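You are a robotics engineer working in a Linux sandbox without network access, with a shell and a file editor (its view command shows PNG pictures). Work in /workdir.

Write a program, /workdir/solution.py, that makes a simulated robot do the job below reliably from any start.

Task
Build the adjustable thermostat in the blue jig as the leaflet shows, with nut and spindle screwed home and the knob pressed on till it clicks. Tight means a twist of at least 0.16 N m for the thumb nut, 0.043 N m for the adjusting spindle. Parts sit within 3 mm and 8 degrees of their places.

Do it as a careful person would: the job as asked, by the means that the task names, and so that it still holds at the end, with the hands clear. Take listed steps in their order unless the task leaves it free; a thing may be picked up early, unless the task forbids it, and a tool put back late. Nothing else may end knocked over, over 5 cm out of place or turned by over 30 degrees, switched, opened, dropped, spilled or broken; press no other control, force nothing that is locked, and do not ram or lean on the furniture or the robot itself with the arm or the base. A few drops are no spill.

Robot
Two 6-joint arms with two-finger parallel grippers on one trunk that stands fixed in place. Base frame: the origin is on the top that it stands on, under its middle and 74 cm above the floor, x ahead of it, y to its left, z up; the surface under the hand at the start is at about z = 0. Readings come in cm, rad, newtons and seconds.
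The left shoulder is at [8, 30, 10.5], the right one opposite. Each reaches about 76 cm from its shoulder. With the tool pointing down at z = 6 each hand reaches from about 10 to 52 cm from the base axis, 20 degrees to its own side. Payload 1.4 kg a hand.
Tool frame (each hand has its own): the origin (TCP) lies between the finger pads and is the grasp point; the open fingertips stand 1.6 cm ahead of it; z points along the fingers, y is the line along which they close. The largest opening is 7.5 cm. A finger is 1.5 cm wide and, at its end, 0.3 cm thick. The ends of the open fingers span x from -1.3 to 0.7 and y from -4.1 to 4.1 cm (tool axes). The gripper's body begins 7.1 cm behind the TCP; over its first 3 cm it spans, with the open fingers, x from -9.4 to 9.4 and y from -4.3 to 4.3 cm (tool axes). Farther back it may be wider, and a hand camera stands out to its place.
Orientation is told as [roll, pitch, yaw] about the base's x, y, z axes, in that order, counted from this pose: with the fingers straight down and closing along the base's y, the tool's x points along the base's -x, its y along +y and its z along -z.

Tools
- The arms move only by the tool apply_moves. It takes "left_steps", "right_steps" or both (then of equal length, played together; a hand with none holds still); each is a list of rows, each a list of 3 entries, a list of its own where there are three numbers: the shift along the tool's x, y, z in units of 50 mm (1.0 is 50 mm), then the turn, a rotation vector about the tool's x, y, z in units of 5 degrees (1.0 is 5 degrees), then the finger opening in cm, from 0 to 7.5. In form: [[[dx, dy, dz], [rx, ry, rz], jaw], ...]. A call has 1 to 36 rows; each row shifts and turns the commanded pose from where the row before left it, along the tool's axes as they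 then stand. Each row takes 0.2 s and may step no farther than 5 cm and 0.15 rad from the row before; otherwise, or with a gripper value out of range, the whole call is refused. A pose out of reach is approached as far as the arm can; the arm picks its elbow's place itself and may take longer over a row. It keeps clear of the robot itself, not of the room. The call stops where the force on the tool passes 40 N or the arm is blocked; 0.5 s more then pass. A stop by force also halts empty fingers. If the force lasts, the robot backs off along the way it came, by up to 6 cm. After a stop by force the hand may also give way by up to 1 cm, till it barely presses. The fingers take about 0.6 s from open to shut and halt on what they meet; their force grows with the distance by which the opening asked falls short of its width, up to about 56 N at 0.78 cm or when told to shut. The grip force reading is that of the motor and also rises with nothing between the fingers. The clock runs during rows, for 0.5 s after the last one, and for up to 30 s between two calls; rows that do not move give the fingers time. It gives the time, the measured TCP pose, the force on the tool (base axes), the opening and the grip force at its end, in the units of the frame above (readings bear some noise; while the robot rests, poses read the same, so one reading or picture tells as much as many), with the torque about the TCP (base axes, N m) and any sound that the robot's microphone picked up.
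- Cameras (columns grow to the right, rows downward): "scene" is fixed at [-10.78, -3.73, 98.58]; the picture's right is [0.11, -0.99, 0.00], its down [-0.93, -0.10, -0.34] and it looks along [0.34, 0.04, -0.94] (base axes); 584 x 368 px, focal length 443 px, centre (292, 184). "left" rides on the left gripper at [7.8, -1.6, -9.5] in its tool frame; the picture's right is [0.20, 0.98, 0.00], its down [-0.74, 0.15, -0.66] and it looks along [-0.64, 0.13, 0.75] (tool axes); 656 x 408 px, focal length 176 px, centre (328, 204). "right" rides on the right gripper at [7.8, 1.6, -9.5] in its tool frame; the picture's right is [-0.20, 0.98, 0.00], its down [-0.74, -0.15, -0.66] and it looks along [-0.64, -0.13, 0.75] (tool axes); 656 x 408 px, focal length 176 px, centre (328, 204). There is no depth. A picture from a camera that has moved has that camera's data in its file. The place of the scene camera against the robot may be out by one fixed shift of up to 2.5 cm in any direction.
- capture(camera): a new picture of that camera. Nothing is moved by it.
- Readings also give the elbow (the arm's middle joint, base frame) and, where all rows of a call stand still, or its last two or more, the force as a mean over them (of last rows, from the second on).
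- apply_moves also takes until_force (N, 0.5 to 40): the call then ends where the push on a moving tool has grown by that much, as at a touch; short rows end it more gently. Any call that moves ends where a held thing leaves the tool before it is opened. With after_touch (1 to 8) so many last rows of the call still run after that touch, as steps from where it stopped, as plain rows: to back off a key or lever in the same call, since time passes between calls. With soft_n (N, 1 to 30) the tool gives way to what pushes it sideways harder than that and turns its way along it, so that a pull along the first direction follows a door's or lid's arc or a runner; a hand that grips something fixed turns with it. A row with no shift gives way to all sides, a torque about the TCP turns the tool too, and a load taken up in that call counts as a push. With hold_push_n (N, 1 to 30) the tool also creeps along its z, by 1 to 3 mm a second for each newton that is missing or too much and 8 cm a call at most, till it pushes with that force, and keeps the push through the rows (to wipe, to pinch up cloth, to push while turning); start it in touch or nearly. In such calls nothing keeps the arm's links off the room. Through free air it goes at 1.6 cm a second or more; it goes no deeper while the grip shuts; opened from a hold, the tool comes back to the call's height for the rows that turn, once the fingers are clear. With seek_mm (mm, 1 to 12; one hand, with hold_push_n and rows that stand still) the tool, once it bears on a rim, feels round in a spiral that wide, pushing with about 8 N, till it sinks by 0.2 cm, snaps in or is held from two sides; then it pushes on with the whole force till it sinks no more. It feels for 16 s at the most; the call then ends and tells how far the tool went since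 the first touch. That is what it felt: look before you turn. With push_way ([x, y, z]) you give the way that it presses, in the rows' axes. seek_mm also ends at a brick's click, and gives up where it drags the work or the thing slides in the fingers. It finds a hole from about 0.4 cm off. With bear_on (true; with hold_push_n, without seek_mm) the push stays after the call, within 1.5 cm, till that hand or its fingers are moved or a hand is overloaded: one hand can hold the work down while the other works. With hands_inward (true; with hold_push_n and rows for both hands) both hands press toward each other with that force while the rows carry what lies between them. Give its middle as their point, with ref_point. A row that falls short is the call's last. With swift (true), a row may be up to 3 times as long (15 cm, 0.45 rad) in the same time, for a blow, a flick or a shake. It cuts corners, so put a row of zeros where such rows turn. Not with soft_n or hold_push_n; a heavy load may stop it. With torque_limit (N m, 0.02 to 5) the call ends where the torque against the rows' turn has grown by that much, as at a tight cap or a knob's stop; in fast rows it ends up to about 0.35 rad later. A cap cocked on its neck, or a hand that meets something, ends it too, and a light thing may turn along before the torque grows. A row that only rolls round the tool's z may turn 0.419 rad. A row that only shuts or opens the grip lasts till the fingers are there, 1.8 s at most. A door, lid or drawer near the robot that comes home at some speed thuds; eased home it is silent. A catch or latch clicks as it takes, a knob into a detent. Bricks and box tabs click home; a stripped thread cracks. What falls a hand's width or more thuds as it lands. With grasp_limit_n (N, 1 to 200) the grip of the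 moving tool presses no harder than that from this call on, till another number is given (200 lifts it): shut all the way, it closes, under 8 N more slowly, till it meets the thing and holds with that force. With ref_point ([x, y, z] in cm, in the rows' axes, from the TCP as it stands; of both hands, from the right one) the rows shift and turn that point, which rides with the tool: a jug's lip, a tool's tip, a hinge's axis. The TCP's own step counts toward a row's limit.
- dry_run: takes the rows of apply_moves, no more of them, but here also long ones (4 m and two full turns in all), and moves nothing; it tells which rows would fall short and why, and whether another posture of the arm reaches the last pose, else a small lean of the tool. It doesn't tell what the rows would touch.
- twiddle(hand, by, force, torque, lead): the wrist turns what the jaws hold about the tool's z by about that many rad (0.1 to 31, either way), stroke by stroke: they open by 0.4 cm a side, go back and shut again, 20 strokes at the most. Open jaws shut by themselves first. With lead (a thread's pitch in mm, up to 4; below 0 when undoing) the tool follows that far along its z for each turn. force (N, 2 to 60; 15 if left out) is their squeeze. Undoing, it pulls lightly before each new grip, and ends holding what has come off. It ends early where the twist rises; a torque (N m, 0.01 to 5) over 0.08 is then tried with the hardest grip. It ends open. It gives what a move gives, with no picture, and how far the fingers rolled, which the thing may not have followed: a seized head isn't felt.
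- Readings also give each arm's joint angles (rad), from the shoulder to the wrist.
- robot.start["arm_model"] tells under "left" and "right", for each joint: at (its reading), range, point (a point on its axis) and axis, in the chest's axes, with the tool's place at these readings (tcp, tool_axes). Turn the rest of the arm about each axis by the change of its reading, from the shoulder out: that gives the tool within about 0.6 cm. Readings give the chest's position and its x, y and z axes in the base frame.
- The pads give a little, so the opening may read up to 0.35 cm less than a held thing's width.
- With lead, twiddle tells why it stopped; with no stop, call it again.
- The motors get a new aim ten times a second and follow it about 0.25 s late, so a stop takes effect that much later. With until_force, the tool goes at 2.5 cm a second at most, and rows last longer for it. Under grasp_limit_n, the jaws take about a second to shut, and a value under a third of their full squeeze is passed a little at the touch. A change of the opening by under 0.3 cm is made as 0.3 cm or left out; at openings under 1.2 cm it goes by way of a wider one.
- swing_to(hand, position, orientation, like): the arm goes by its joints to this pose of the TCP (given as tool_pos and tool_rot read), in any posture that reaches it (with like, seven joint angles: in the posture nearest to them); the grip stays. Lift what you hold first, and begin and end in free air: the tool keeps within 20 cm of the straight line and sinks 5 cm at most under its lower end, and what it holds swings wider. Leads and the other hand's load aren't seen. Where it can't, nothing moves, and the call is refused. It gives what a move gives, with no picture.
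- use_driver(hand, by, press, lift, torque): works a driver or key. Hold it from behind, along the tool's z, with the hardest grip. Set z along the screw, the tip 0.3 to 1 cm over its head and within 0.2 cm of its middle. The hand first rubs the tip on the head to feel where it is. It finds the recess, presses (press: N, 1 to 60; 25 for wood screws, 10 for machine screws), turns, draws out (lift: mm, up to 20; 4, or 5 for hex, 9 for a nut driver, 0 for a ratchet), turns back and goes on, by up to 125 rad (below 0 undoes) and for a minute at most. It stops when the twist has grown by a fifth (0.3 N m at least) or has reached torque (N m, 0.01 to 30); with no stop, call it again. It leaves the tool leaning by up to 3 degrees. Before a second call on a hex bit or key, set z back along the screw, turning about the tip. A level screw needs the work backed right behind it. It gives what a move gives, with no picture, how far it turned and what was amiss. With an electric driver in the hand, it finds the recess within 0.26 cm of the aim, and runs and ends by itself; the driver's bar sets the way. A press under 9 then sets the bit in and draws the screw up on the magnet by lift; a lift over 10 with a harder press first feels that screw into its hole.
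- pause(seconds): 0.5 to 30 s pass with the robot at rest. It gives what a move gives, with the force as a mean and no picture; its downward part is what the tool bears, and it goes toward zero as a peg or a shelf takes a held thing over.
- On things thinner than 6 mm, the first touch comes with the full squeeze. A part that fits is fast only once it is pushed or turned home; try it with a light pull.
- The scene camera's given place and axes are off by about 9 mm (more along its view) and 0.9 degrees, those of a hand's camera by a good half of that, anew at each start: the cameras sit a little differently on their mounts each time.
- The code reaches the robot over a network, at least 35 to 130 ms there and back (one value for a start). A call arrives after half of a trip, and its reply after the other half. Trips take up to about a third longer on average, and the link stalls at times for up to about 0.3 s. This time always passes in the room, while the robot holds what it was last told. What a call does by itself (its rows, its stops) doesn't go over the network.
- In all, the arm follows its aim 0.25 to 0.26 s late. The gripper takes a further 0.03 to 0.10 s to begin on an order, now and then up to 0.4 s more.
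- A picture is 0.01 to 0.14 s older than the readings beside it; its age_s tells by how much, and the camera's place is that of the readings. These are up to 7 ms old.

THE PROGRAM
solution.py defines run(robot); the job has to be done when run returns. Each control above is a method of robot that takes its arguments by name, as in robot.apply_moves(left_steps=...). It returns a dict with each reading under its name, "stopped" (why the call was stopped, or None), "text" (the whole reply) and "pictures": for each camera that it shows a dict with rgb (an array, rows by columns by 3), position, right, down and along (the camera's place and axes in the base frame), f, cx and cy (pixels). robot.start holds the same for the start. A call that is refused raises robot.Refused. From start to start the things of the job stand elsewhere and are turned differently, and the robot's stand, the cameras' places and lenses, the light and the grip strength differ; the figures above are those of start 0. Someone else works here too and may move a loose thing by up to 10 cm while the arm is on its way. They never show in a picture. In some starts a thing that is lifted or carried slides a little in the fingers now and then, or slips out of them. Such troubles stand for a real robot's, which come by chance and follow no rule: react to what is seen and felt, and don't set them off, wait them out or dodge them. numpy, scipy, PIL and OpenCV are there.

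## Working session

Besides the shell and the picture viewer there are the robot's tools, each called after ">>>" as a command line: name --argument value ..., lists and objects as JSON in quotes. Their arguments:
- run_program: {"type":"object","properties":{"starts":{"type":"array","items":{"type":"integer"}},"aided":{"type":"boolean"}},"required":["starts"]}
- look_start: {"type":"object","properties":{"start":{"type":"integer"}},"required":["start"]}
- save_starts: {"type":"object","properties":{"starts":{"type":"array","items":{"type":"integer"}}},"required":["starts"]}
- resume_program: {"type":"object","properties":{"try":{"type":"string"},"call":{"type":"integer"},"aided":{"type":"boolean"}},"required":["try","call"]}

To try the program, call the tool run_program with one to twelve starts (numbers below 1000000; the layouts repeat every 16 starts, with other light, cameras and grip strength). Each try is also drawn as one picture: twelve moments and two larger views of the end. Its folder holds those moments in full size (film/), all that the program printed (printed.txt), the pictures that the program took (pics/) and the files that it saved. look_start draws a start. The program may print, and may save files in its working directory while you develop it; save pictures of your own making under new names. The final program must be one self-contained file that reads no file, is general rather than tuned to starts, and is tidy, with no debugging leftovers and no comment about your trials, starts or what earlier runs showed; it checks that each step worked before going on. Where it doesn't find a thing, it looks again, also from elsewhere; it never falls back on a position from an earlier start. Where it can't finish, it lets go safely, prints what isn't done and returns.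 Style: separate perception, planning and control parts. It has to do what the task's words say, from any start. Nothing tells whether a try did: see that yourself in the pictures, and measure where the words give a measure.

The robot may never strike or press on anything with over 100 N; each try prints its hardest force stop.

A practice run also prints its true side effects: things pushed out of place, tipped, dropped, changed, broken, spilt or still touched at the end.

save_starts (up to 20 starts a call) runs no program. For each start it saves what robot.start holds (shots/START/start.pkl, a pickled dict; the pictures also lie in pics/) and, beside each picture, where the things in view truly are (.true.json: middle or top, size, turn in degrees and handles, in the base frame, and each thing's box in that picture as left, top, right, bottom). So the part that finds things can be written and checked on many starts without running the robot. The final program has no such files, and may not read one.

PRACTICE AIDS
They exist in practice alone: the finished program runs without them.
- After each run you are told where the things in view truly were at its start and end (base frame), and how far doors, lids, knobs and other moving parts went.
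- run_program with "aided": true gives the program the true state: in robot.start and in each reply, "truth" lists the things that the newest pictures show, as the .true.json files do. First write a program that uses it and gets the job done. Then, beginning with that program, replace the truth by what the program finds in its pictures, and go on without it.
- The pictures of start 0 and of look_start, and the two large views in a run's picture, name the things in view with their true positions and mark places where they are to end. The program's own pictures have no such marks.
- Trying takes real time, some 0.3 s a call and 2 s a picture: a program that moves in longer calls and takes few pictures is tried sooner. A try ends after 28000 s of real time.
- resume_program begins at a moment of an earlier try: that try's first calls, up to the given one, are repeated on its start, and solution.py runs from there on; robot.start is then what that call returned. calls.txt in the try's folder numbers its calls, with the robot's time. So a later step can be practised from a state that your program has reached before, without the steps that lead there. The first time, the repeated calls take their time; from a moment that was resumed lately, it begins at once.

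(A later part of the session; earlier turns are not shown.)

```bash
cd /workdir && cat src/f_arm.py src/g_scene.py
```

```text
from e_kinematics import *
# =============================================================================
# Control: moving the soft arms
# =============================================================================

# Friction holds each joint till its command lies some way off.  A command that goes past that
# dead zone for one row and comes back makes a fine step; a longer move is led by the drag.
DEAD_ZONE = np.array([11.0, 29.5, 21.4, 15.2, 18.0, 17.7]) * 1e-3
PULSE_GAIN = np.array([0.76, 0.89, 0.79, 0.59, 0.61, 0.6])
DRAG = np.array([8.5, 19.0, 13.0, 11.5, 13.0, 12.5]) * 1e-3
SAG = np.array([0.0, 2.5, 2.3, 0.0, 0.0, 0.0]) * 1e-3
SCATTER = np.array([2.5, 3.2, 2.8, 1.8, 1.8, 1.5]) * 1e-3
PLAY = np.array([3.3, 0.5, 0.5, 1.5, 2.4, 0.5]) * 1e-3
STIFFNESS = np.array([80.0, 80.0, 80.0, 10.0, 10.0, 10.0])      # N m for each rad
JOINT_SETS = np.array(list(itertools.product((0, 1), repeat=6)))[1:]

# What parts the true arm from the readings: joint offsets, flex per N m, the base's shift and tilt.
USUAL_FAULTS = np.r_[np.zeros(9), 0.01, 0.01, 0.01, np.zeros(6)]
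FAULT_SPREAD = np.r_[np.full(6, 0.028), 0, 0.002, 0.003, 0.006, 0.006, 0.006, np.full(3, 0.3), 0.018, 0.018, 0.005]
HAND_BALLS = np.array([(0, 0, 0, 2.6), (-1.2, 0, -2.5, 2.7), (-3, 0, -5, 3.4), (-4.4, 2, -8, 4.0), (-4.4, -2, -8, 4.0),
                       (-4.4, 0, -12.5, 4.3), (-4.4, 0, -16.6, 4.3), (8.4, 0, -10.4, 2.8), (3, 0, -13, 1.8)])
BALL_RADII = np.r_[HAND_BALLS[:, 3], 5.2, np.full(6, 4.0), np.full(5, 4.8), 7.0, 7.0]
OWN_BASE = slice(-7, None)
MAX_GAP = 7.5


class Setback(Exception):
    """A step did not work as planned."""


class Balk(Setback):
    """The robot would not go the way that it was told."""


@functools.cache
def hand_points(gap):
    """Points on the edges of a hand with its fingers so far apart (tool frame)."""
    fingers = [np.vstack([shape.edges[::4, :3], shape.pieces[0].corners]) + [0, side * gap / 2, 0]
               for shape, side in zip(FINGERS, (1, -1))]
    return np.vstack(fingers + [SHAPES[name].edges[:, :3] for name in ("palm", "stalk")])


class Arm:
    """One arm: where its hand truly is, and how to bring it elsewhere."""

    def __init__(self, rig, side):
        start, self.belief = rig.robot.start, rig.belief
        self.rig, self.side = rig, side
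        self.kinematics = Kinematics(start["arm_model"][side], start["chest position"])
        self.command = self._reading(start)
        self.q, self.jaw, self.load = self.kinematics.solve(self.command)[0], MAX_GAP, None
        self.dead_zone = np.array([DEAD_ZONE, DEAD_ZONE])
        self.faults = self.belief.reset(Numbers(USUAL_FAULTS), np.diag(FAULT_SPREAD ** 2))
        self.hand = self.belief.reset(Frame(self.hand_pose(self.q)), spread(0.1, 0.005))
        self.belief.mix(self.hand, 1.0, self.faults, self._fault_rates(self.q))
        mount = inverse(self.command) @ camera_pose(start["pictures"][side])
        self.camera = self.belief.reset(Frame(mount, self.hand), spread(0.4, 0.007))
        self.fingers = [Frame(np.eye(4), self.hand, shape, "finger") for shape in FINGERS]
        self.body = [Frame(np.eye(4), self.hand, SHAPES[name]) for name in ("palm", "stalk")]
        self.links = [Frame(np.eye(4), None, SHAPES["link"]) for _ in range(2)]
        self.foot = Frame(pose(self.kinematics.points[0] * [1, 1, 0]), None, SHAPES["foot"])
        self.absorb(start)

    # ---- the true arm ----

    def _reading(self, reply):
        turned = Rotation.from_euler("xyz", reply[self.side + "_tool_rot"]).as_matrix()
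        return pose(reply[self.side + "_tool_pos"], turned @ TOOL_DOWN)

    def _weight_torques(self, q):
        """What the weight of the links beyond each joint puts on it, in N m."""
        points, axes = self.kinematics.joints(q)
        hand = carry_all(self.kinematics.tool_pose(q), np.array([[-3.5, 0, -10.0]]))
        centres = np.concatenate([(points[..., 1:3, :] + points[..., 2:4, :]) / 2, points[..., 4:5, :], hand], -2)
        weights = np.array([0.12, 0.1, 0.05, 0.09]) * (np.arange(6)[:, None] < [2, 3, 4, 6])
        levers = weights @ centres - weights.sum(1)[:, None] * points
        return (np.cross(UP, levers) * axes).sum(-1)

    def _bend(self, q):
        return self.faults.local[:6] + self.faults.local[6:12] * self._weight_torques(q)

    def _base(self):
        foot = self.kinematics.points[0]
        return pose(foot + self.faults.local[12:15], self.faults.local[15:]) @ pose(-foot)

    def _fault_rates(self, q):
        """The hand's twist for each unit of each fault."""
        tool = self.kinematics.tool_pose(q + self._bend(q))
        joints = self.kinematics.jacobian(q + self._bend(q), tool[:3, 3])
        joints = np.kron(np.eye(2), tool[:3, :3].T) @ joints
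        return np.c_[joints, joints * self._weight_torques(q), twist_rates(pose(-self.kinematics.points[0]) @ tool)]

    def hand_pose(self, q):
        """Where the hand truly is at these joint readings."""
        return self._base() @ self.kinematics.tool_pose(q + self._bend(q))

    def posture(self, hand_poses):
        """Joint readings that put the hand there, and their margin to the joints' limits."""
        true, margin = self.kinematics.solve(inverse(self._base()) @ hand_poses)
        q, limits = true - self._bend(true), self.kinematics.range
        return q, np.minimum(margin, np.minimum(q - limits[:, 0], limits[:, 1] - q).min(-1))

    def balls(self, q):
        """Centres of balls of BALL_RADII that cover the whole arm."""
        points = self.kinematics.joints(q)[0]
        shares = np.linspace(0, 1, 6)[:, None]
        links = [points[..., j:j + 1, :] * (1 - shares) + points[..., j - 1:j, :] * shares for j in (3, 2)]
        return np.concatenate([carry_all(self.hand_pose(q), HAND_BALLS[:, :3]), points[..., 4:5, :], links[0],
                               links[1][..., 1:, :], points[..., :1, :] - np.outer([0, 4], UP)], -2)

    @property
    def solids(self):
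        return [*self.fingers, *self.body, *self.links, self.foot]

    def solids_at(self, hand):
        """The hand's solids and its load, were the hand at this pose."""
        riders = [*self.fingers, *self.body] + [self.load] * bool(self.load)
        return [Frame(hand @ rider.local, None, rider.shape) for rider in riders]

    def absorb(self, reply):
        """Follows a reading; the hand's own error fades as the posture changes."""
        q = self.kinematics.solve(self._reading(reply))[0]
        step = np.abs(q - self.q)
        keep = np.exp(-np.linalg.norm(step) / 0.25)
        residue, before = twist_between(self.hand_pose(self.q), self.hand.local), self._fault_rates(self.q)
        self.q, self.hand.local, rates = q, self.hand_pose(q), self._fault_rates(q)
        self.hand.nudge(keep * residue)
        self.belief.mix(self.hand, keep, self.faults, rates - keep * before)
        play = rates[:, :6] * np.minimum(0.7 * step, 1.3 * PLAY)
        self.belief.widen(self.hand, (1 - keep ** 2) * spread(0.1, 0.005) + play @ play.T + spread(0.004, 0.0004))
        self.gap = max(reply[self.side + "_finger_gap"], 0.0)
        for finger, side in zip(self.fingers, (1, -1)):
            finger.local = pose((0, side * self.gap / 2, 0))
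        points = self.kinematics.joints(q)[0]
        for link, start, end in zip(self.links, points[1:3], points[2:4]):
            link.local = pose(start, unit(np.cross(UP, end - start)) * np.arccos(unit(end - start)[2]))

    def view(self):
        return View(self.rig.call("capture", camera=self.side)["pictures"][self.side], self.camera)

    # ---- moves ----

    def _rows(self, postures):
        poses = [self.command, *self.kinematics.tool_pose(np.array(postures))]
        twists = [twist_between(a, b) for a, b in zip(poses, poses[1:])]
        return [[(t[:3] / 5).tolist(), (np.degrees(t[3:]) / 5).tolist(), float(self.jaw)] for t in twists]

    def _send(self, postures, **options):
        """Commands these joint angles, one row each."""
        for first in range(0, len(postures), 36):
            batch = postures[first:first + 36]
            reply = self.rig.move("apply_moves", **{self.side + "_steps": self._rows(batch)}, **options)
            self.command = self.kinematics.tool_pose(batch[-1])
            if reply["stopped"]:
                self.relax()
                raise Setback(f"the {self.side} arm was stopped: {reply['stopped']}")
            if "short" in reply["text"]:
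                self.relax()
                raise Balk(f"the {self.side} arm fell short")
        return reply

    def relax(self):
        """Sets the command to where the arm is, so that it presses on nothing."""
        here = self.kinematics.tool_pose(self.q - SAG)
        self.rig.move("swing_to", hand=self.side, position=here[:3, 3].tolist(),
                      orientation=Rotation.from_matrix(here[:3, :3] @ TOOL_DOWN).as_euler("xyz").tolist())
        self.command, self.dead_zone = here, np.array([DEAD_ZONE, DEAD_ZONE])

    def objection(self, postures):
        """What the robot itself has against going through these postures, if anything."""
        text = self.rig.call("dry_run", **{self.side + "_steps": self._rows(postures)})["text"]
        return text if "short" in text else ""

    def may_take(self, posture):
        """Whether the robot lets the arm take this posture, whatever it has against the way there."""
        return " 12 (" not in self.objection(np.linspace(self.q, posture, 13)[1:])

    def glide(self, postures, pace=3.0):
        """Goes through the postures along straight lines in joint space, at most `pace` cm a row."""
        commands = []
        for start, end in zip([self.q, *postures], postures):
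            line = self.kinematics.tool_pose(np.linspace(start, end, 9))
            length = np.linalg.norm(np.diff(line[:, :3, 3], axis=0), axis=1).max() * 8
            swing = np.linalg.norm(turn_of(np.swapaxes(line[:-1, :3, :3], 1, 2) @ line[1:, :3, :3]), axis=1).max() * 8
            count = int(1.25 * max(length / pace, swing / 0.1)) + 1
            shares = np.arange(1, count + 1) / count
            shares = shares - np.sin(2 * np.pi * shares) / (8 * np.pi)
            lead = DRAG * np.clip((end - start) / 0.002, -1, 1) - SAG
            commands += [start + share * (end - start) + lead for share in (*shares, 1.0)]
        self._send([*commands, commands[-1], postures[-1] - SAG])
        if len(commands) > 12:
            self.relax()

    def led(self, postures):
        """Commands that take the arm through closely spaced postures, one row each."""
        return postures + DRAG * np.clip(np.gradient(postures, axis=0) / 0.002, -1, 1) - SAG

    def yielding(self, postures, point, force):
        """How far the joints give way in each posture under a downward push on the point."""
        return np.array([self.kinematics.jacobian(q, point)[2] * -force / 100 / STIFFNESS for q in postures])

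    def trace(self, commands):
        """Follows the commands without a halt; gives the twist about the vertical at their end."""
        return self._send([*commands], swift=True)[self.side + "_wrist_torque"][2]

    def push(self, point, force, posture):
        """Bears down on a point with this force, which the joints yield about this posture."""
        now, goal = self.kinematics.solve(self.command)[0], posture + self.yielding([posture], point, force)[0] - SAG
        self._send([*np.linspace(now, goal, 5)[1:], goal, goal])

    def _pulse(self, step):
        start, ways = self.q, ((step > 0).astype(int), np.arange(6))
        self._send([start + np.sign(step) * self.dead_zone[ways] + step / PULSE_GAIN - SAG, start + step - SAG])
        lacking = np.clip(np.sign(step) * (start + step - self.q), -0.004, 0.004) / PULSE_GAIN
        self.dead_zone[ways] = np.clip(self.dead_zone[ways] + 0.3 * lacking, 0.6 * DEAD_ZONE, 1.45 * DEAD_ZONE)

    def _best_step(self, frame, axes, miss, tolerance):
        """The joint step, by as few joints as will do, that is likeliest to end within the tolerance."""
        rates = np.kron(np.eye(2), axes.T) @ self.kinematics.jacobian(self.q, frame.place) / tolerance[:, None]
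        used, lacking = rates * JOINT_SETS[:, None, :], miss / tolerance
        normal = np.swapaxes(used, 1, 2) @ used + np.diag(1e-4 * (rates ** 2).sum(0) + 1e-6)
        steps = np.linalg.solve(normal, (lacking @ used)[..., None])[..., 0]
        left = np.abs(steps @ rates.T - lacking)
        scatter = np.sqrt(JOINT_SETS * (SCATTER ** 2 + (0.08 * steps) ** 2) @ rates.T ** 2 + 0.02)
        chance = np.log(ndtr((1 - left) / scatter) - ndtr((-1 - left) / scatter) + 1e-30).sum(1)
        return steps[(chance - 0.25 * (left ** 2).sum(1)).argmax()]

    def settle(self, frame, goal, tolerance, tries=8):
        """Brings a frame that rides on the hand to the goal, within a tolerance in the goal's axes."""
        for _ in range(tries):
            miss = miss_of(frame, goal)
            if (np.abs(miss) < tolerance).all():
                return True
            step = self._best_step(frame, goal[:3, :3], miss, tolerance)
            if np.abs(step).max() < 0.025:
                self._pulse(step)
            else:
                self.glide([self.q + step], pace=0.6)
        return bool((np.abs(miss_of(frame, goal)) < tolerance).all())

    def open(self, gap):
        self.jaw = min(gap, MAX_GAP)
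        self._send([self.q - SAG])

    def shut(self, force):
        self.jaw = 0.0
        self._send([self.q - SAG] * 3, grasp_limit_n=force)


def miss_of(frame, goal):
    """The shift and turn, in the goal's axes, that the frame lacks."""
    return -twist_between(goal, frame.world)


class Rig:
    """The robot with both its arms, which follow every reading."""

    def __init__(self, robot, belief):
        self.robot, self.belief, self.sounds = robot, belief, []
        self.arms = [Arm(self, side) for side in ("left", "right")]

    def call(self, control, **arguments):
        try:
            reply = getattr(self.robot, control)(**arguments)
        except self.robot.Refused as refusal:
            raise Balk(f"the robot refused a move: {refusal}") from None
        if reply.get("heard"):
            self.sounds.append(str(reply["heard"]))
        return reply

    def move(self, control, **arguments):
        reply = self.call(control, **arguments)
        for arm in self.arms:
            arm.absorb(reply)
        return reply

    def other(self, arm):
        return self.arms[1 - self.arms.index(arm)]
from f_arm import *
from d_find import *
# =============================================================================
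# Perception: the scene
# =============================================================================

class Scene:
    """Everything that is known to be on the table, kept up to date from pictures."""

    def __init__(self, robot):
        self.belief = Belief()
        self.rig = Rig(robot, self.belief)
        self.fixtures, self.parts, self.leaflets = {}, [], []
        self.strangers = np.zeros(CELLS.shape[:2], bool)
        self.to_strangers = np.zeros(CELLS.shape[:2])      # till it has been seen, anything may stand anywhere
        self.trunk = Frame(np.eye(4), None, SHAPES["trunk"])

    @property
    def things(self):
        return [*self.fixtures.values(), *self.parts]

    @property
    def robot_solids(self):
        return [self.trunk] + [solid for arm in self.rig.arms for solid in arm.solids]

    def add_part(self, name, where):
        part = Frame(where, None, SHAPES[name], name)
        self.parts.append(part)
        self.rest(part, where, 0.2, 0.07)
        if name not in (*ROUND, "tube", "bracket"):
            self.belief.widen(part, spread((0, 0, 0.03), (0.02, 0.02, 0)))
        return part

    def rest(self, part, where, shift, angle, parent=None):
        """Notes that the part lies level there, give or take so much sideways and about the vertical."""
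        part.put(where, parent)
        spun = part.name in ROUND and tilt_of(where) < 0.5
        self.belief.reset(part, spread((shift, shift, 0.015), (0.004, 0.004, 1e-4 if spun else angle)), np.eye(3))

    # ---- following things ----

    def _fit(self, views):
        sightings = []
        for view in views:
            back = inverse(view.camera.world)
            near = [thing for thing in self.things for middle in [carry(back, thing.middle)]
                    if middle[2] > -thing.shape.radius and np.linalg.norm(middle) < 20 + 4 * thing.shape.radius]
            sightings.append((view, near or list(self.fixtures.values())))
        return Fit(self.belief, sightings, self.things + self.leaflets + self.robot_solids)

    def _refit(self, views, before, fit, suspects, doubt, witnesses):
        """Tries the fit anew with more doubt about the suspects, and keeps it if the witnesses show better."""
        first = self.belief.snapshot()
        self.belief.restore(before)
        for frame in suspects:
            self.belief.widen(frame, doubt, frame.parent.world[:3, :3] if frame.parent else None)
        second = self._fit(views)
        if second.match(*witnesses) > fit.match(*witnesses) + 0.08:
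            return second
        self.belief.restore(first)
        return fit

    def fit(self, views):
        """Brings the belief in line with these views of the present moment."""
        before, fixtures = self.belief.snapshot(), list(self.fixtures.values())
        fit = self._fit(views)
        astray = [contour.view.camera.parent for contour in fit.contours
                  for found, count in [contour.tally(fixtures)] if count > 50 and found < 0.65 * count]
        if astray:
            fit = self._refit(views, before, fit, astray, spread(0.4, 0.02), fixtures)
        for part in filter(None, (arm.load for arm in self.rig.arms)):
            if fit.seen(part) > 8 and self.shown(fit, part) < 0.65:
                fit = self._refit(views, before, fit, [part], spread((0.3, 0.02, 0.3), (0.03, 0.15, 0.03)), [part])
        return fit

    def look(self, *arms):
        return self.fit([arm.view() for arm in arms])

    @staticmethod
    def shown(fit, part):
        return fit.match(part) / CLARITY.get(part.name, 1.0)

    def fit_fingers(self, arm):
        """Finds how the camera sits on its hand from the fingers' outline."""
        return Fit(self.belief, [(arm.view(), arm.fingers)], arm.body).match(*arm.fingers)

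    # ---- finding things ----

    def keep_view(self, arm):
        """A frozen view whose camera stays in the belief, so that it can be fitted later."""
        view = arm.view().freeze(self.robot_solids)
        self.belief.reset(view.camera, spread(0.0, 0.0))
        self.belief.mix(view.camera, 0.0, arm.hand, twist_rates(arm.camera.local))
        self.belief.mix(view.camera, 1.0, arm.camera, np.eye(6))
        return view

    def still(self, arm):
        view = arm.view()
        self.fit([view])
        return Still(view.freeze(self.robot_solids), [*self.fixtures.values(), *self.leaflets])

    def find_scenery(self, views, least_match):
        """Finds the fixtures and the leaflets in kept views; the arms' faults come out with them."""
        fixtures = {name: Frame(np.eye(4), None, SHAPES[name], name) for name in LEVELS}
        for fixture in fixtures.values():
            self.belief.reset(fixture, spread((2, 2, 1e-3), (1e-4, 1e-4, 0.05)))
        before = self.belief.snapshot()
        for _ in range(4):
            found = find_fixtures([Still(view) for view in views])
            if len(found) < len(fixtures):
                break
            self.belief.covariance = before[0].copy()
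            for name, where in found.items():
                fixtures[name].put(where)
            fit = Fit(self.belief, [(view, list(fixtures.values())) for view in views])
            if min(fit.match(fixture) for fixture in fixtures.values()) > least_match:
                self.fixtures, self.leaflets = fixtures, find_leaflets([Still(view) for view in views])
                return True
        self.belief.restore(before)
        return False

    def identify(self, stills, name, attitudes, area, least_score):
        """Adds the part where the stills show it best; gives it, or None, and places that need a closer look."""
        for still in stills:
            still.blot_out(self.parts)
        places = resting_places(area, list(self.fixtures.values()), SHAPES[name].radius < 2)
        guesses = [Guess(score - 0.1 * at_cells(self.strangers, where[:3, 3]), where)
                   for score, where in guess_part(stills, name, attitudes, places, self.things + self.leaflets)]
        guesses.sort(key=lambda guess: -guess.score)
        if not guesses or guesses[0].score < least_score:
            return None, [guess.where for guess in guesses[:2] if guess.score > POSSIBLE]
        best = guesses[0]
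        rivals = [guess.where for guess in guesses[1:3] if guess.score > best.score - 0.12
                  and (name != "spacer" or np.linalg.norm(twist_between(guess.where, best.where)[:3]) < 2)]
        return self.add_part(name, best.where), [best.where, *rivals] if rivals or best.score < SURE else []

    def note_strangers(self, stills):
        for still in stills:
            still.blot_out(self.parts)
        self.strangers = find_strangers(stills, self.things + self.leaflets)
        self.to_strangers = distances_to(self.strangers)
```

```bash
cd /workdir && cat src/h_plan.py
```

```text
from g_scene import *
# =============================================================================
# Planning: grips, viewpoints and routes
# =============================================================================

Grip = collections.namedtuple("Grip", "hand width lean")
Transfer = collections.namedtuple("Transfer", "merit arm hold width goal")

ALONG, ACROSS, QUARTERS = (0, np.pi), (np.pi / 2, -np.pi / 2), np.arange(4) * np.pi / 2
ANY_TURN = np.arange(24) * np.pi / 12
# Where the pads may meet each part: x, z, how far the fingertips reach past that, the width, the hand's yaws.
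CONTACTS = {
    "bracket": [(STUD_X, 2.3, 0.8, 0.49, QUARTERS), (3.3, 2.1, 0.7, 1.2, ALONG), (3.3, 2.1, 0.7, 0.69, ACROSS)],
    "bimetal": [(x, 0.06, 0.3, 1.38 - 0.054 * x, ALONG) for x in (1.9, 2.2, 2.5)] + [(0.3, 0.06, 0.3, 1.8, ALONG)],
    "copper": [(x, 0.06, 0.28, 1.8, ALONG) for x in (0.0, 0.3, 0.55)],
    "brass": [(x, 0.06, 0.28, 1.8, ALONG) for x in (0.15, 0.4, 0.65)],
    "bridge": [(x, 0.1, 0.3, 1.8, ALONG) for x in (2.2, 2.5, 2.8, 3.1, 3.4)],
    "tube": [(0, 1.55, 0.5, 0.85, (0,))], "pin": [(0, 1.0, 0.33, 0.4, (0,))],
    "spacer": [(0, 0.42, 0.33, 2.21, (0,))], "ring": [(0, 0.25, 0.25, 2.42, (0,))],
    "washer": [(0, 0.09, 0.1, 1.41, (0,))], "nut": [(0, 0.9, 0.42, 2.4, (0,))],
    "knob": [(0, 0.9, 0.6, 2.56, (0,))], "spindle": [(0, 2.5, 0.42, 1.8, (0,))],
}
PAD_PLACE = {"nut": 0.0, "spindle": 0.0, "knob": 0.0, "pin": 0.4, "tube": 0.25}      # along the tool's x
PARKED = np.array([0.0, -0.5, 2.2, 0.05, np.pi / 2, 0.0])
LEANS = (0.0, 0.17, -0.17, 0.35, -0.35, 0.52, -0.52)
STEEP_LEANS = tuple(sign * np.pi / 36 * k for k in range(9, 15) for sign in (1, -1))
FLAT_LEANS = tuple(sign * np.pi / 2 + lean for lean in LEANS for sign in (1, -1))
SPARE_GAP = 0.8       # how much wider than a part the fingers open
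ROUTE_MARGIN = 1.5
STRANGER_HEIGHT = 9.5       # how tall things are taken to be that do not belong to the kit


def raised(poses, height):
    return pose(height * UP) @ poses


def turns_of(name):
    """The turns about its axis that leave a part as it was."""
    return ANY_TURN if name in ROUND else QUARTERS if name == "tube" else np.zeros(1)


def finger_room(points, gap):
    """How near points in the tool frame come to the fingers."""
    return min(shape.distance(points - [0, side * gap / 2, 0], 1.0).min(initial=1.0)
               for shape, side in zip(FINGERS, (1, -1)))


def in_sight(solids, eye, points):
    """Which of the points none of the solids hides from the eye."""
    return first_hits(solids, eye, unit(points - eye))[0] > np.linalg.norm(points - eye, axis=1) - 0.3


@functools.cache
def grips_for(name, leans):
    """Hand poses in the part's frame at which the fingers meet nothing but the contact."""
    grips = []
    for (x, z, bite, width, yaws), lean in itertools.product(CONTACTS[name], leans):
        to_low_corner = 0.0 if name == "spindle" else -0.35 * np.clip(lean / 0.3, -1, 1)
        on_pad = np.clip(PAD_PLACE.get(name, 0.12) + to_low_corner, TIP_FAR + 0.25, TIP_NEAR - 0.32)
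        for yaw in yaws:
            hand = pose((x, 0, z), turn(yaw * UP) @ turn((0, lean, 0)) @ TOOL_DOWN)
            hand = hand @ pose((-on_pad, 0, bite - TIP))
            if finger_room(carry(inverse(hand), SHAPES[name].edges[:, :3]), width + 0.1) > 0:
                grips.append(Grip(hand, width, lean))
    return grips


class Planner:
    """Finds postures and routes that keep the arms clear of the table, its things and each other."""

    def __init__(self, scene):
        self.scene, self.random = scene, np.random.default_rng(1)

    # ---- room ----

    def _gaps(self, points, things, within):
        """Each point's distance from the table and the things, up to a limit."""
        flat = points.reshape(-1, 3)
        beside, above = at_cells(self.scene.to_strangers, flat), flat[:, 2] - STRANGER_HEIGHT
        gaps = np.minimum(np.minimum(flat[:, 2], within), np.hypot(beside, np.maximum(above, 0)) - 0.5)
        tree = cKDTree(flat, balanced_tree=False, compact_nodes=False)
        for thing in things:
            near = tree.query_ball_point(thing.middle, thing.shape.radius + within)
            if near:
                gaps[near] = np.minimum(gaps[near], thing.shape.distance(carry(inverse(thing.world), flat[near]), within))
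        return gaps.reshape(points.shape[:-1])

    def _arm_room(self, arm, postures, company=None):
        """The room around the arm's links, with the other arm as it is or in each posture of `company`."""
        balls, other = arm.balls(postures), self.scene.rig.other(arm)
        hand, links = slice(len(HAND_BALLS) + 1), slice(len(HAND_BALLS), OWN_BASE.start)

        def apart(first, first_radii, second, second_radii):
            distance = np.linalg.norm(first[..., :, None, :] - second[..., None, :, :], axis=-1)
            return (distance - first_radii[:, None] - second_radii).min((-1, -2))
        return np.min([(self._gaps(balls[..., links, :], self.scene.leaflets, 8.0) - BALL_RADII[links]).min(-1),
                       (np.linalg.norm(balls[..., :2], axis=-1) - BALL_RADII).min(-1) - 4.0,
                       apart(balls[..., hand, :], BALL_RADII[hand], balls[..., OWN_BASE, :], BALL_RADII[OWN_BASE]),
                       *(apart(balls, BALL_RADII, other.balls(q), BALL_RADII) for q in company or [other.q])], axis=0)

    def _things(self, but=None):
        held = [arm.load for arm in self.scene.rig.arms]
        return [thing for thing in self.scene.things + self.scene.leaflets if thing is not but and thing not in held]

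    def room(self, arm, postures):
        """The room around the arm, its hand and its load in each posture."""
        points = hand_points(np.ceil(arm.gap * 2) / 2)[::2]
        if arm.load:
            points = np.vstack([points, carry(arm.load.local, arm.load.shape.edges[::12, :3])])
        gaps = self._gaps(carry_all(arm.hand_pose(postures), points), self._things(), 2 * ROUTE_MARGIN)
        return np.minimum(gaps.min(-1), self._arm_room(arm, postures))

    def _hand_room(self, hand, gap, things):
        """The room around a hand at work; parts of it that are far from the tips need more."""
        points = hand_points(round(gap, 1))
        outer = (self._gaps(carry(hand, points), things, 2.0) - 0.06 * (TIP - points[:, 2])).min()
        near = [carry(inverse(hand) @ thing.world, thing.shape.edges[::2, :3]) for thing in things
                if np.linalg.norm(thing.middle - hand[:3, 3]) < thing.shape.radius + 7]
        return min(outer, finger_room(np.vstack(near), gap)) if near else outer

    # ---- grips ----

    @staticmethod
    def _is_allowed(arm, hand):
        """Whether the robot lets the hand work there, with some play towards the arm's own foot."""
        nearer = pose(0.8 * unit((arm.foot.place - hand[:3, 3]) * [1, 1, 0]) - 0.4 * UP) @ hand
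        return arm.may_take(arm.posture(nearer)[0])

    def stance(self, arm, grip, part, places, rise):
        """The best of the part's poses to work at with this grip, as (merit, pose), or None."""
        hands, things, best = places @ grip.hand, self._things(part), None
        postures, margins = arm.posture(np.array([hands, raised(hands, rise)]))
        level = np.abs(hands[:, 2, 1]) < 0.1 + (tilt_of(places[0]) < 1)
        usable = np.flatnonzero((margins.min(0) > 0.045) & level & (hands[:, 2, 2] < -0.3))
        if not len(usable):
            return None
        room = self._arm_room(arm, postures, [PARKED]).min(0)
        ease = np.minimum(margins.min(0), 0.3) - 0.04 * np.abs(postures[0, :, 5]) + 0.08 * np.minimum(room - 4.0, 0)
        for k in sorted(usable, key=lambda k: -ease[k]):
            if room[k] < -2.5 or (best and ease[k] + 0.8 < best[0] + 0.02):
                continue
            touching, hovering = (self._hand_room(raised(hands[k], lift), grip.width + SPARE_GAP, things)
                                  for lift in (0.0, 0.5))
            sights = carry(places[k], part.shape.edges[::8, :3])
            seen = in_sight(things, carry(hands[k], arm.camera.local[:3, 3]), sights).mean()
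            merit = ease[k] + 1.5 * min(touching, 0.2) + min(hovering, 0.5) - 0.5 * (1 - seen)
            if touching > -0.09 and hovering > 0.12 and (best is None or merit > best[0]):
                if room[k] > 5.5 or self._is_allowed(arm, hands[k]):
                    best = (merit, places[k])
        return best

    def transfer(self, part, start, goal, rise):
        """The best way to take the part from its start to the goal in one grip, or None."""
        turns = np.array([pose(rotation=angle) for angle in turns_of(part.name)])
        lying = sum(tilt_of(where) > 1 for where in (start, goal))
        leans, best = (LEANS, STEEP_LEANS, FLAT_LEANS)[lying], None
        for grip, arm in itertools.product(grips_for(part.name, leans), self.scene.rig.arms):
            awkward = 0.8 * abs(abs(grip.lean) - lying * np.pi / 4)
            if best and 2.2 - awkward < best.merit:
                continue
            pick = self.stance(arm, grip, part, start @ turns, 2.0)
            place = pick and self.stance(arm, grip, part, goal @ turns, rise)
            if place and (best is None or pick[0] + place[0] - awkward > best.merit):
                spin = inverse(start) @ pick[1]
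                best = Transfer(pick[0] + place[0] - awkward, arm, spin @ grip.hand, grip.width, place[1] @ inverse(spin))
        return best

    def free_spots(self, part, attitude, near):
        """Poses of the part on the open table, roughly in the order of their distance from a point."""
        rest = stencil(part.name, attitude).rest
        rest = pose(-carry(rest, part.shape.middle) * [1, 1, 0]) @ rest
        taken = footprint([*self._things(part), self.scene.trunk]) | (self.scene.to_strangers < 3)
        cells = CELLS[~grown(taken, part.shape.radius + 2.5) & (CELLS[..., 0] > 10) & (CELLS[..., 0] < 45)]
        order = np.argsort(np.linalg.norm(cells - near[:2], axis=1) * self.random.uniform(1, 4, len(cells)))
        return (pose((*cell, 0), self.random.uniform(-np.pi, np.pi)) @ rest for cell in cells[order[:40]])

    def relay(self, part, goal, rise):
        """A transfer to a spot on the table from which a second one reaches the goal, or None."""
        attitude, options = "lying" if tilt_of(part.world) > 1 else "upright", []
        for spot in self.free_spots(part, attitude, (2 * goal[:3, 3] + part.place) / 3):
            second = self.transfer(part, spot, goal, rise)
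            first = second and self.transfer(part, part.world, spot, 2.0)
            if first:
                options.append((first.merit + 2 * second.merit, first))
            if len(options) > 2:
                break
        return max(options, key=lambda option: option[0])[1] if options else None

    def stroke(self, hand):
        """The arm that can best roll round this upright hand's axis, and the hand's turns in a clockwise stroke."""
        options = []
        for arm in self.scene.rig.arms:
            outward = hand[:2, 3] - arm.foot.place[:2]
            angles = yaw_of(hand @ pose(rotation=TOOL_DOWN)) - np.arctan2(*outward[::-1]) + np.linspace(-1.9, 1.9, 17)
            turns = np.array([pose(rotation=angle) for angle in angles])
            margins = arm.posture(np.array([hand @ turns, raised(hand @ turns, 1.0)]))[1].min(0)
            options.append((np.minimum(margins, 0.3).sum() - 10 * (margins.min() < 0.04), arm, turns))
        return max(options, key=lambda option: option[0])[1:]

    # ---- viewpoints ----

    def viewpoint(self, arm, sights, distances, elevations, merit=None, company=()):
        """A route to a posture from which the arm's camera sees these points well, or None.

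        `company` are poses that the other hand is going to take meanwhile."""
        count, uniform, target, other = 12000, self.random.uniform, sights.mean(0), self.scene.rig.other(arm)
        azimuth, elevation = uniform(-np.pi, np.pi, count), uniform(*elevations, count)
        towards = np.c_[np.cos(elevation) * np.cos(azimuth), np.cos(elevation) * np.sin(azimuth), np.sin(elevation)]
        eyes = target + towards * uniform(*distances, count)[:, None]
        leans = Rotation.from_rotvec(self.random.normal(0, 0.45, (count, 3)) * [1, 1, 0]).as_matrix()
        cameras = np.tile(np.eye(4), (count, 1, 1))
        cameras[:, :3, :3] = leans @ turns_about(UP, uniform(-np.pi, np.pi, count)) @ TOOL_DOWN @ arm.camera.local[:3, :3]
        cameras[:, :3, 3] = eyes
        x, y, depth = np.einsum("na,nab->bn", target - eyes, cameras[:, :3, :3])
        postures, margins = arm.posture(cameras @ inverse(arm.camera.local))
        framed = (np.abs(x) < 1.2 * depth) & (np.abs(y) < 0.75 * depth)
        past_hand = (y < -0.4 * depth) | (np.abs(x) > (0.75 + 0.04 * arm.gap) * depth + 0.55 * y)
        usable = np.flatnonzero(framed & past_hand & (margins > 0.06))
        worth = -0.05 * np.linalg.norm(eyes - target, axis=1) - 0.03 * depth - 0.08 * np.abs(postures - arm.q).max(1)
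        worth = worth + (merit(towards) if merit else 0)
        theirs = [other.q] + [other.posture(hand)[0] for hand in company]
        usable = usable[self._arm_room(arm, postures[usable], theirs) > ROUTE_MARGIN]
        usable = usable[np.argsort(-worth[usable])[:400]]
        usable = usable[self.room(arm, postures[usable]) > ROUTE_MARGIN][:60] if len(usable) else usable
        standing = self._things() + [self.scene.trunk, *other.links, other.foot]
        moments = [standing + other.solids_at(hand) for hand in company or [other.hand.world]]
        for k in usable:
            local, own = carry(inverse(cameras[k]), sights), arm.solids_at(cameras[k] @ inverse(arm.camera.local))
            shown = (np.abs(local[:, :2]) < [1.6, 1.0] * local[:, 2:]).all(1) & in_sight(own, eyes[k], sights)
            worth[k] += 3.0 * np.mean([shown & in_sight(solids, eyes[k], sights) for solids in moments])
        for k in usable[np.argsort(-worth[usable])[:8]]:
            if "no clear posture" not in arm.objection(postures[k:k + 1]):
                route = self.route(arm, postures[k], 15)
                if route:
                    return route
        return None

    # ---- routes ----

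    def _is_clear(self, arm, stations, margin):
        legs = [np.linspace(a, b, int(np.abs(b - a) @ [45, 45, 35, 25, 20, 12] / 2.0) + 2) for a, b in zip(stations, stations[1:])]
        postures = np.vstack(legs)
        tips = arm.hand_pose(postures)[:, :3, 3]
        room, needed = self.room(arm, postures), margin
        for end in (0, -1):
            spare = min(0.7 * room[end], room[end] - 0.1) - 0.3 * (ROUTE_MARGIN - margin)
            needed = np.minimum(needed, spare + 0.1 * margin * np.linalg.norm(tips - tips[end], axis=1))
        return (room >= needed).all() and not arm.objection(postures[np.linspace(1, len(postures) - 1, 24).astype(int)])

    def route(self, arm, goal, tries=150, margin=ROUTE_MARGIN):
        """Postures that lead the arm to the goal posture: straight, over the top, or by a random way."""
        start, back, limits = arm.q, -np.eye(6)[1], arm.kinematics.range
        ways = [[start + back * lift] * (lift > 0) + [goal + back * sink] * (sink > 0)
                for lift, sink in itertools.product((0, 0.12, 0.25, 0.45), repeat=2)]
        ways.sort(key=lambda way: np.linalg.norm(np.diff([start, *way, goal], axis=0), axis=1).sum())
        for size in np.linspace(0.15, 0.7, tries):
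            lift, sink = self.random.choice((0.1, 0.25), 2)
            between = (start + goal) / 2 + back * 0.4 + self.random.normal(0, size, 6)
            ways.append([start + back * lift, np.clip(between, limits[:, 0] + 0.15, limits[:, 1] - 0.15), goal + back * sink])
        for way in ways:
            route = [*(np.clip(q, limits[:, 0] + 0.05, limits[:, 1] - 0.05) for q in way), goal]
            if self._is_clear(arm, [start, *route], margin):
                return route
        return None
```

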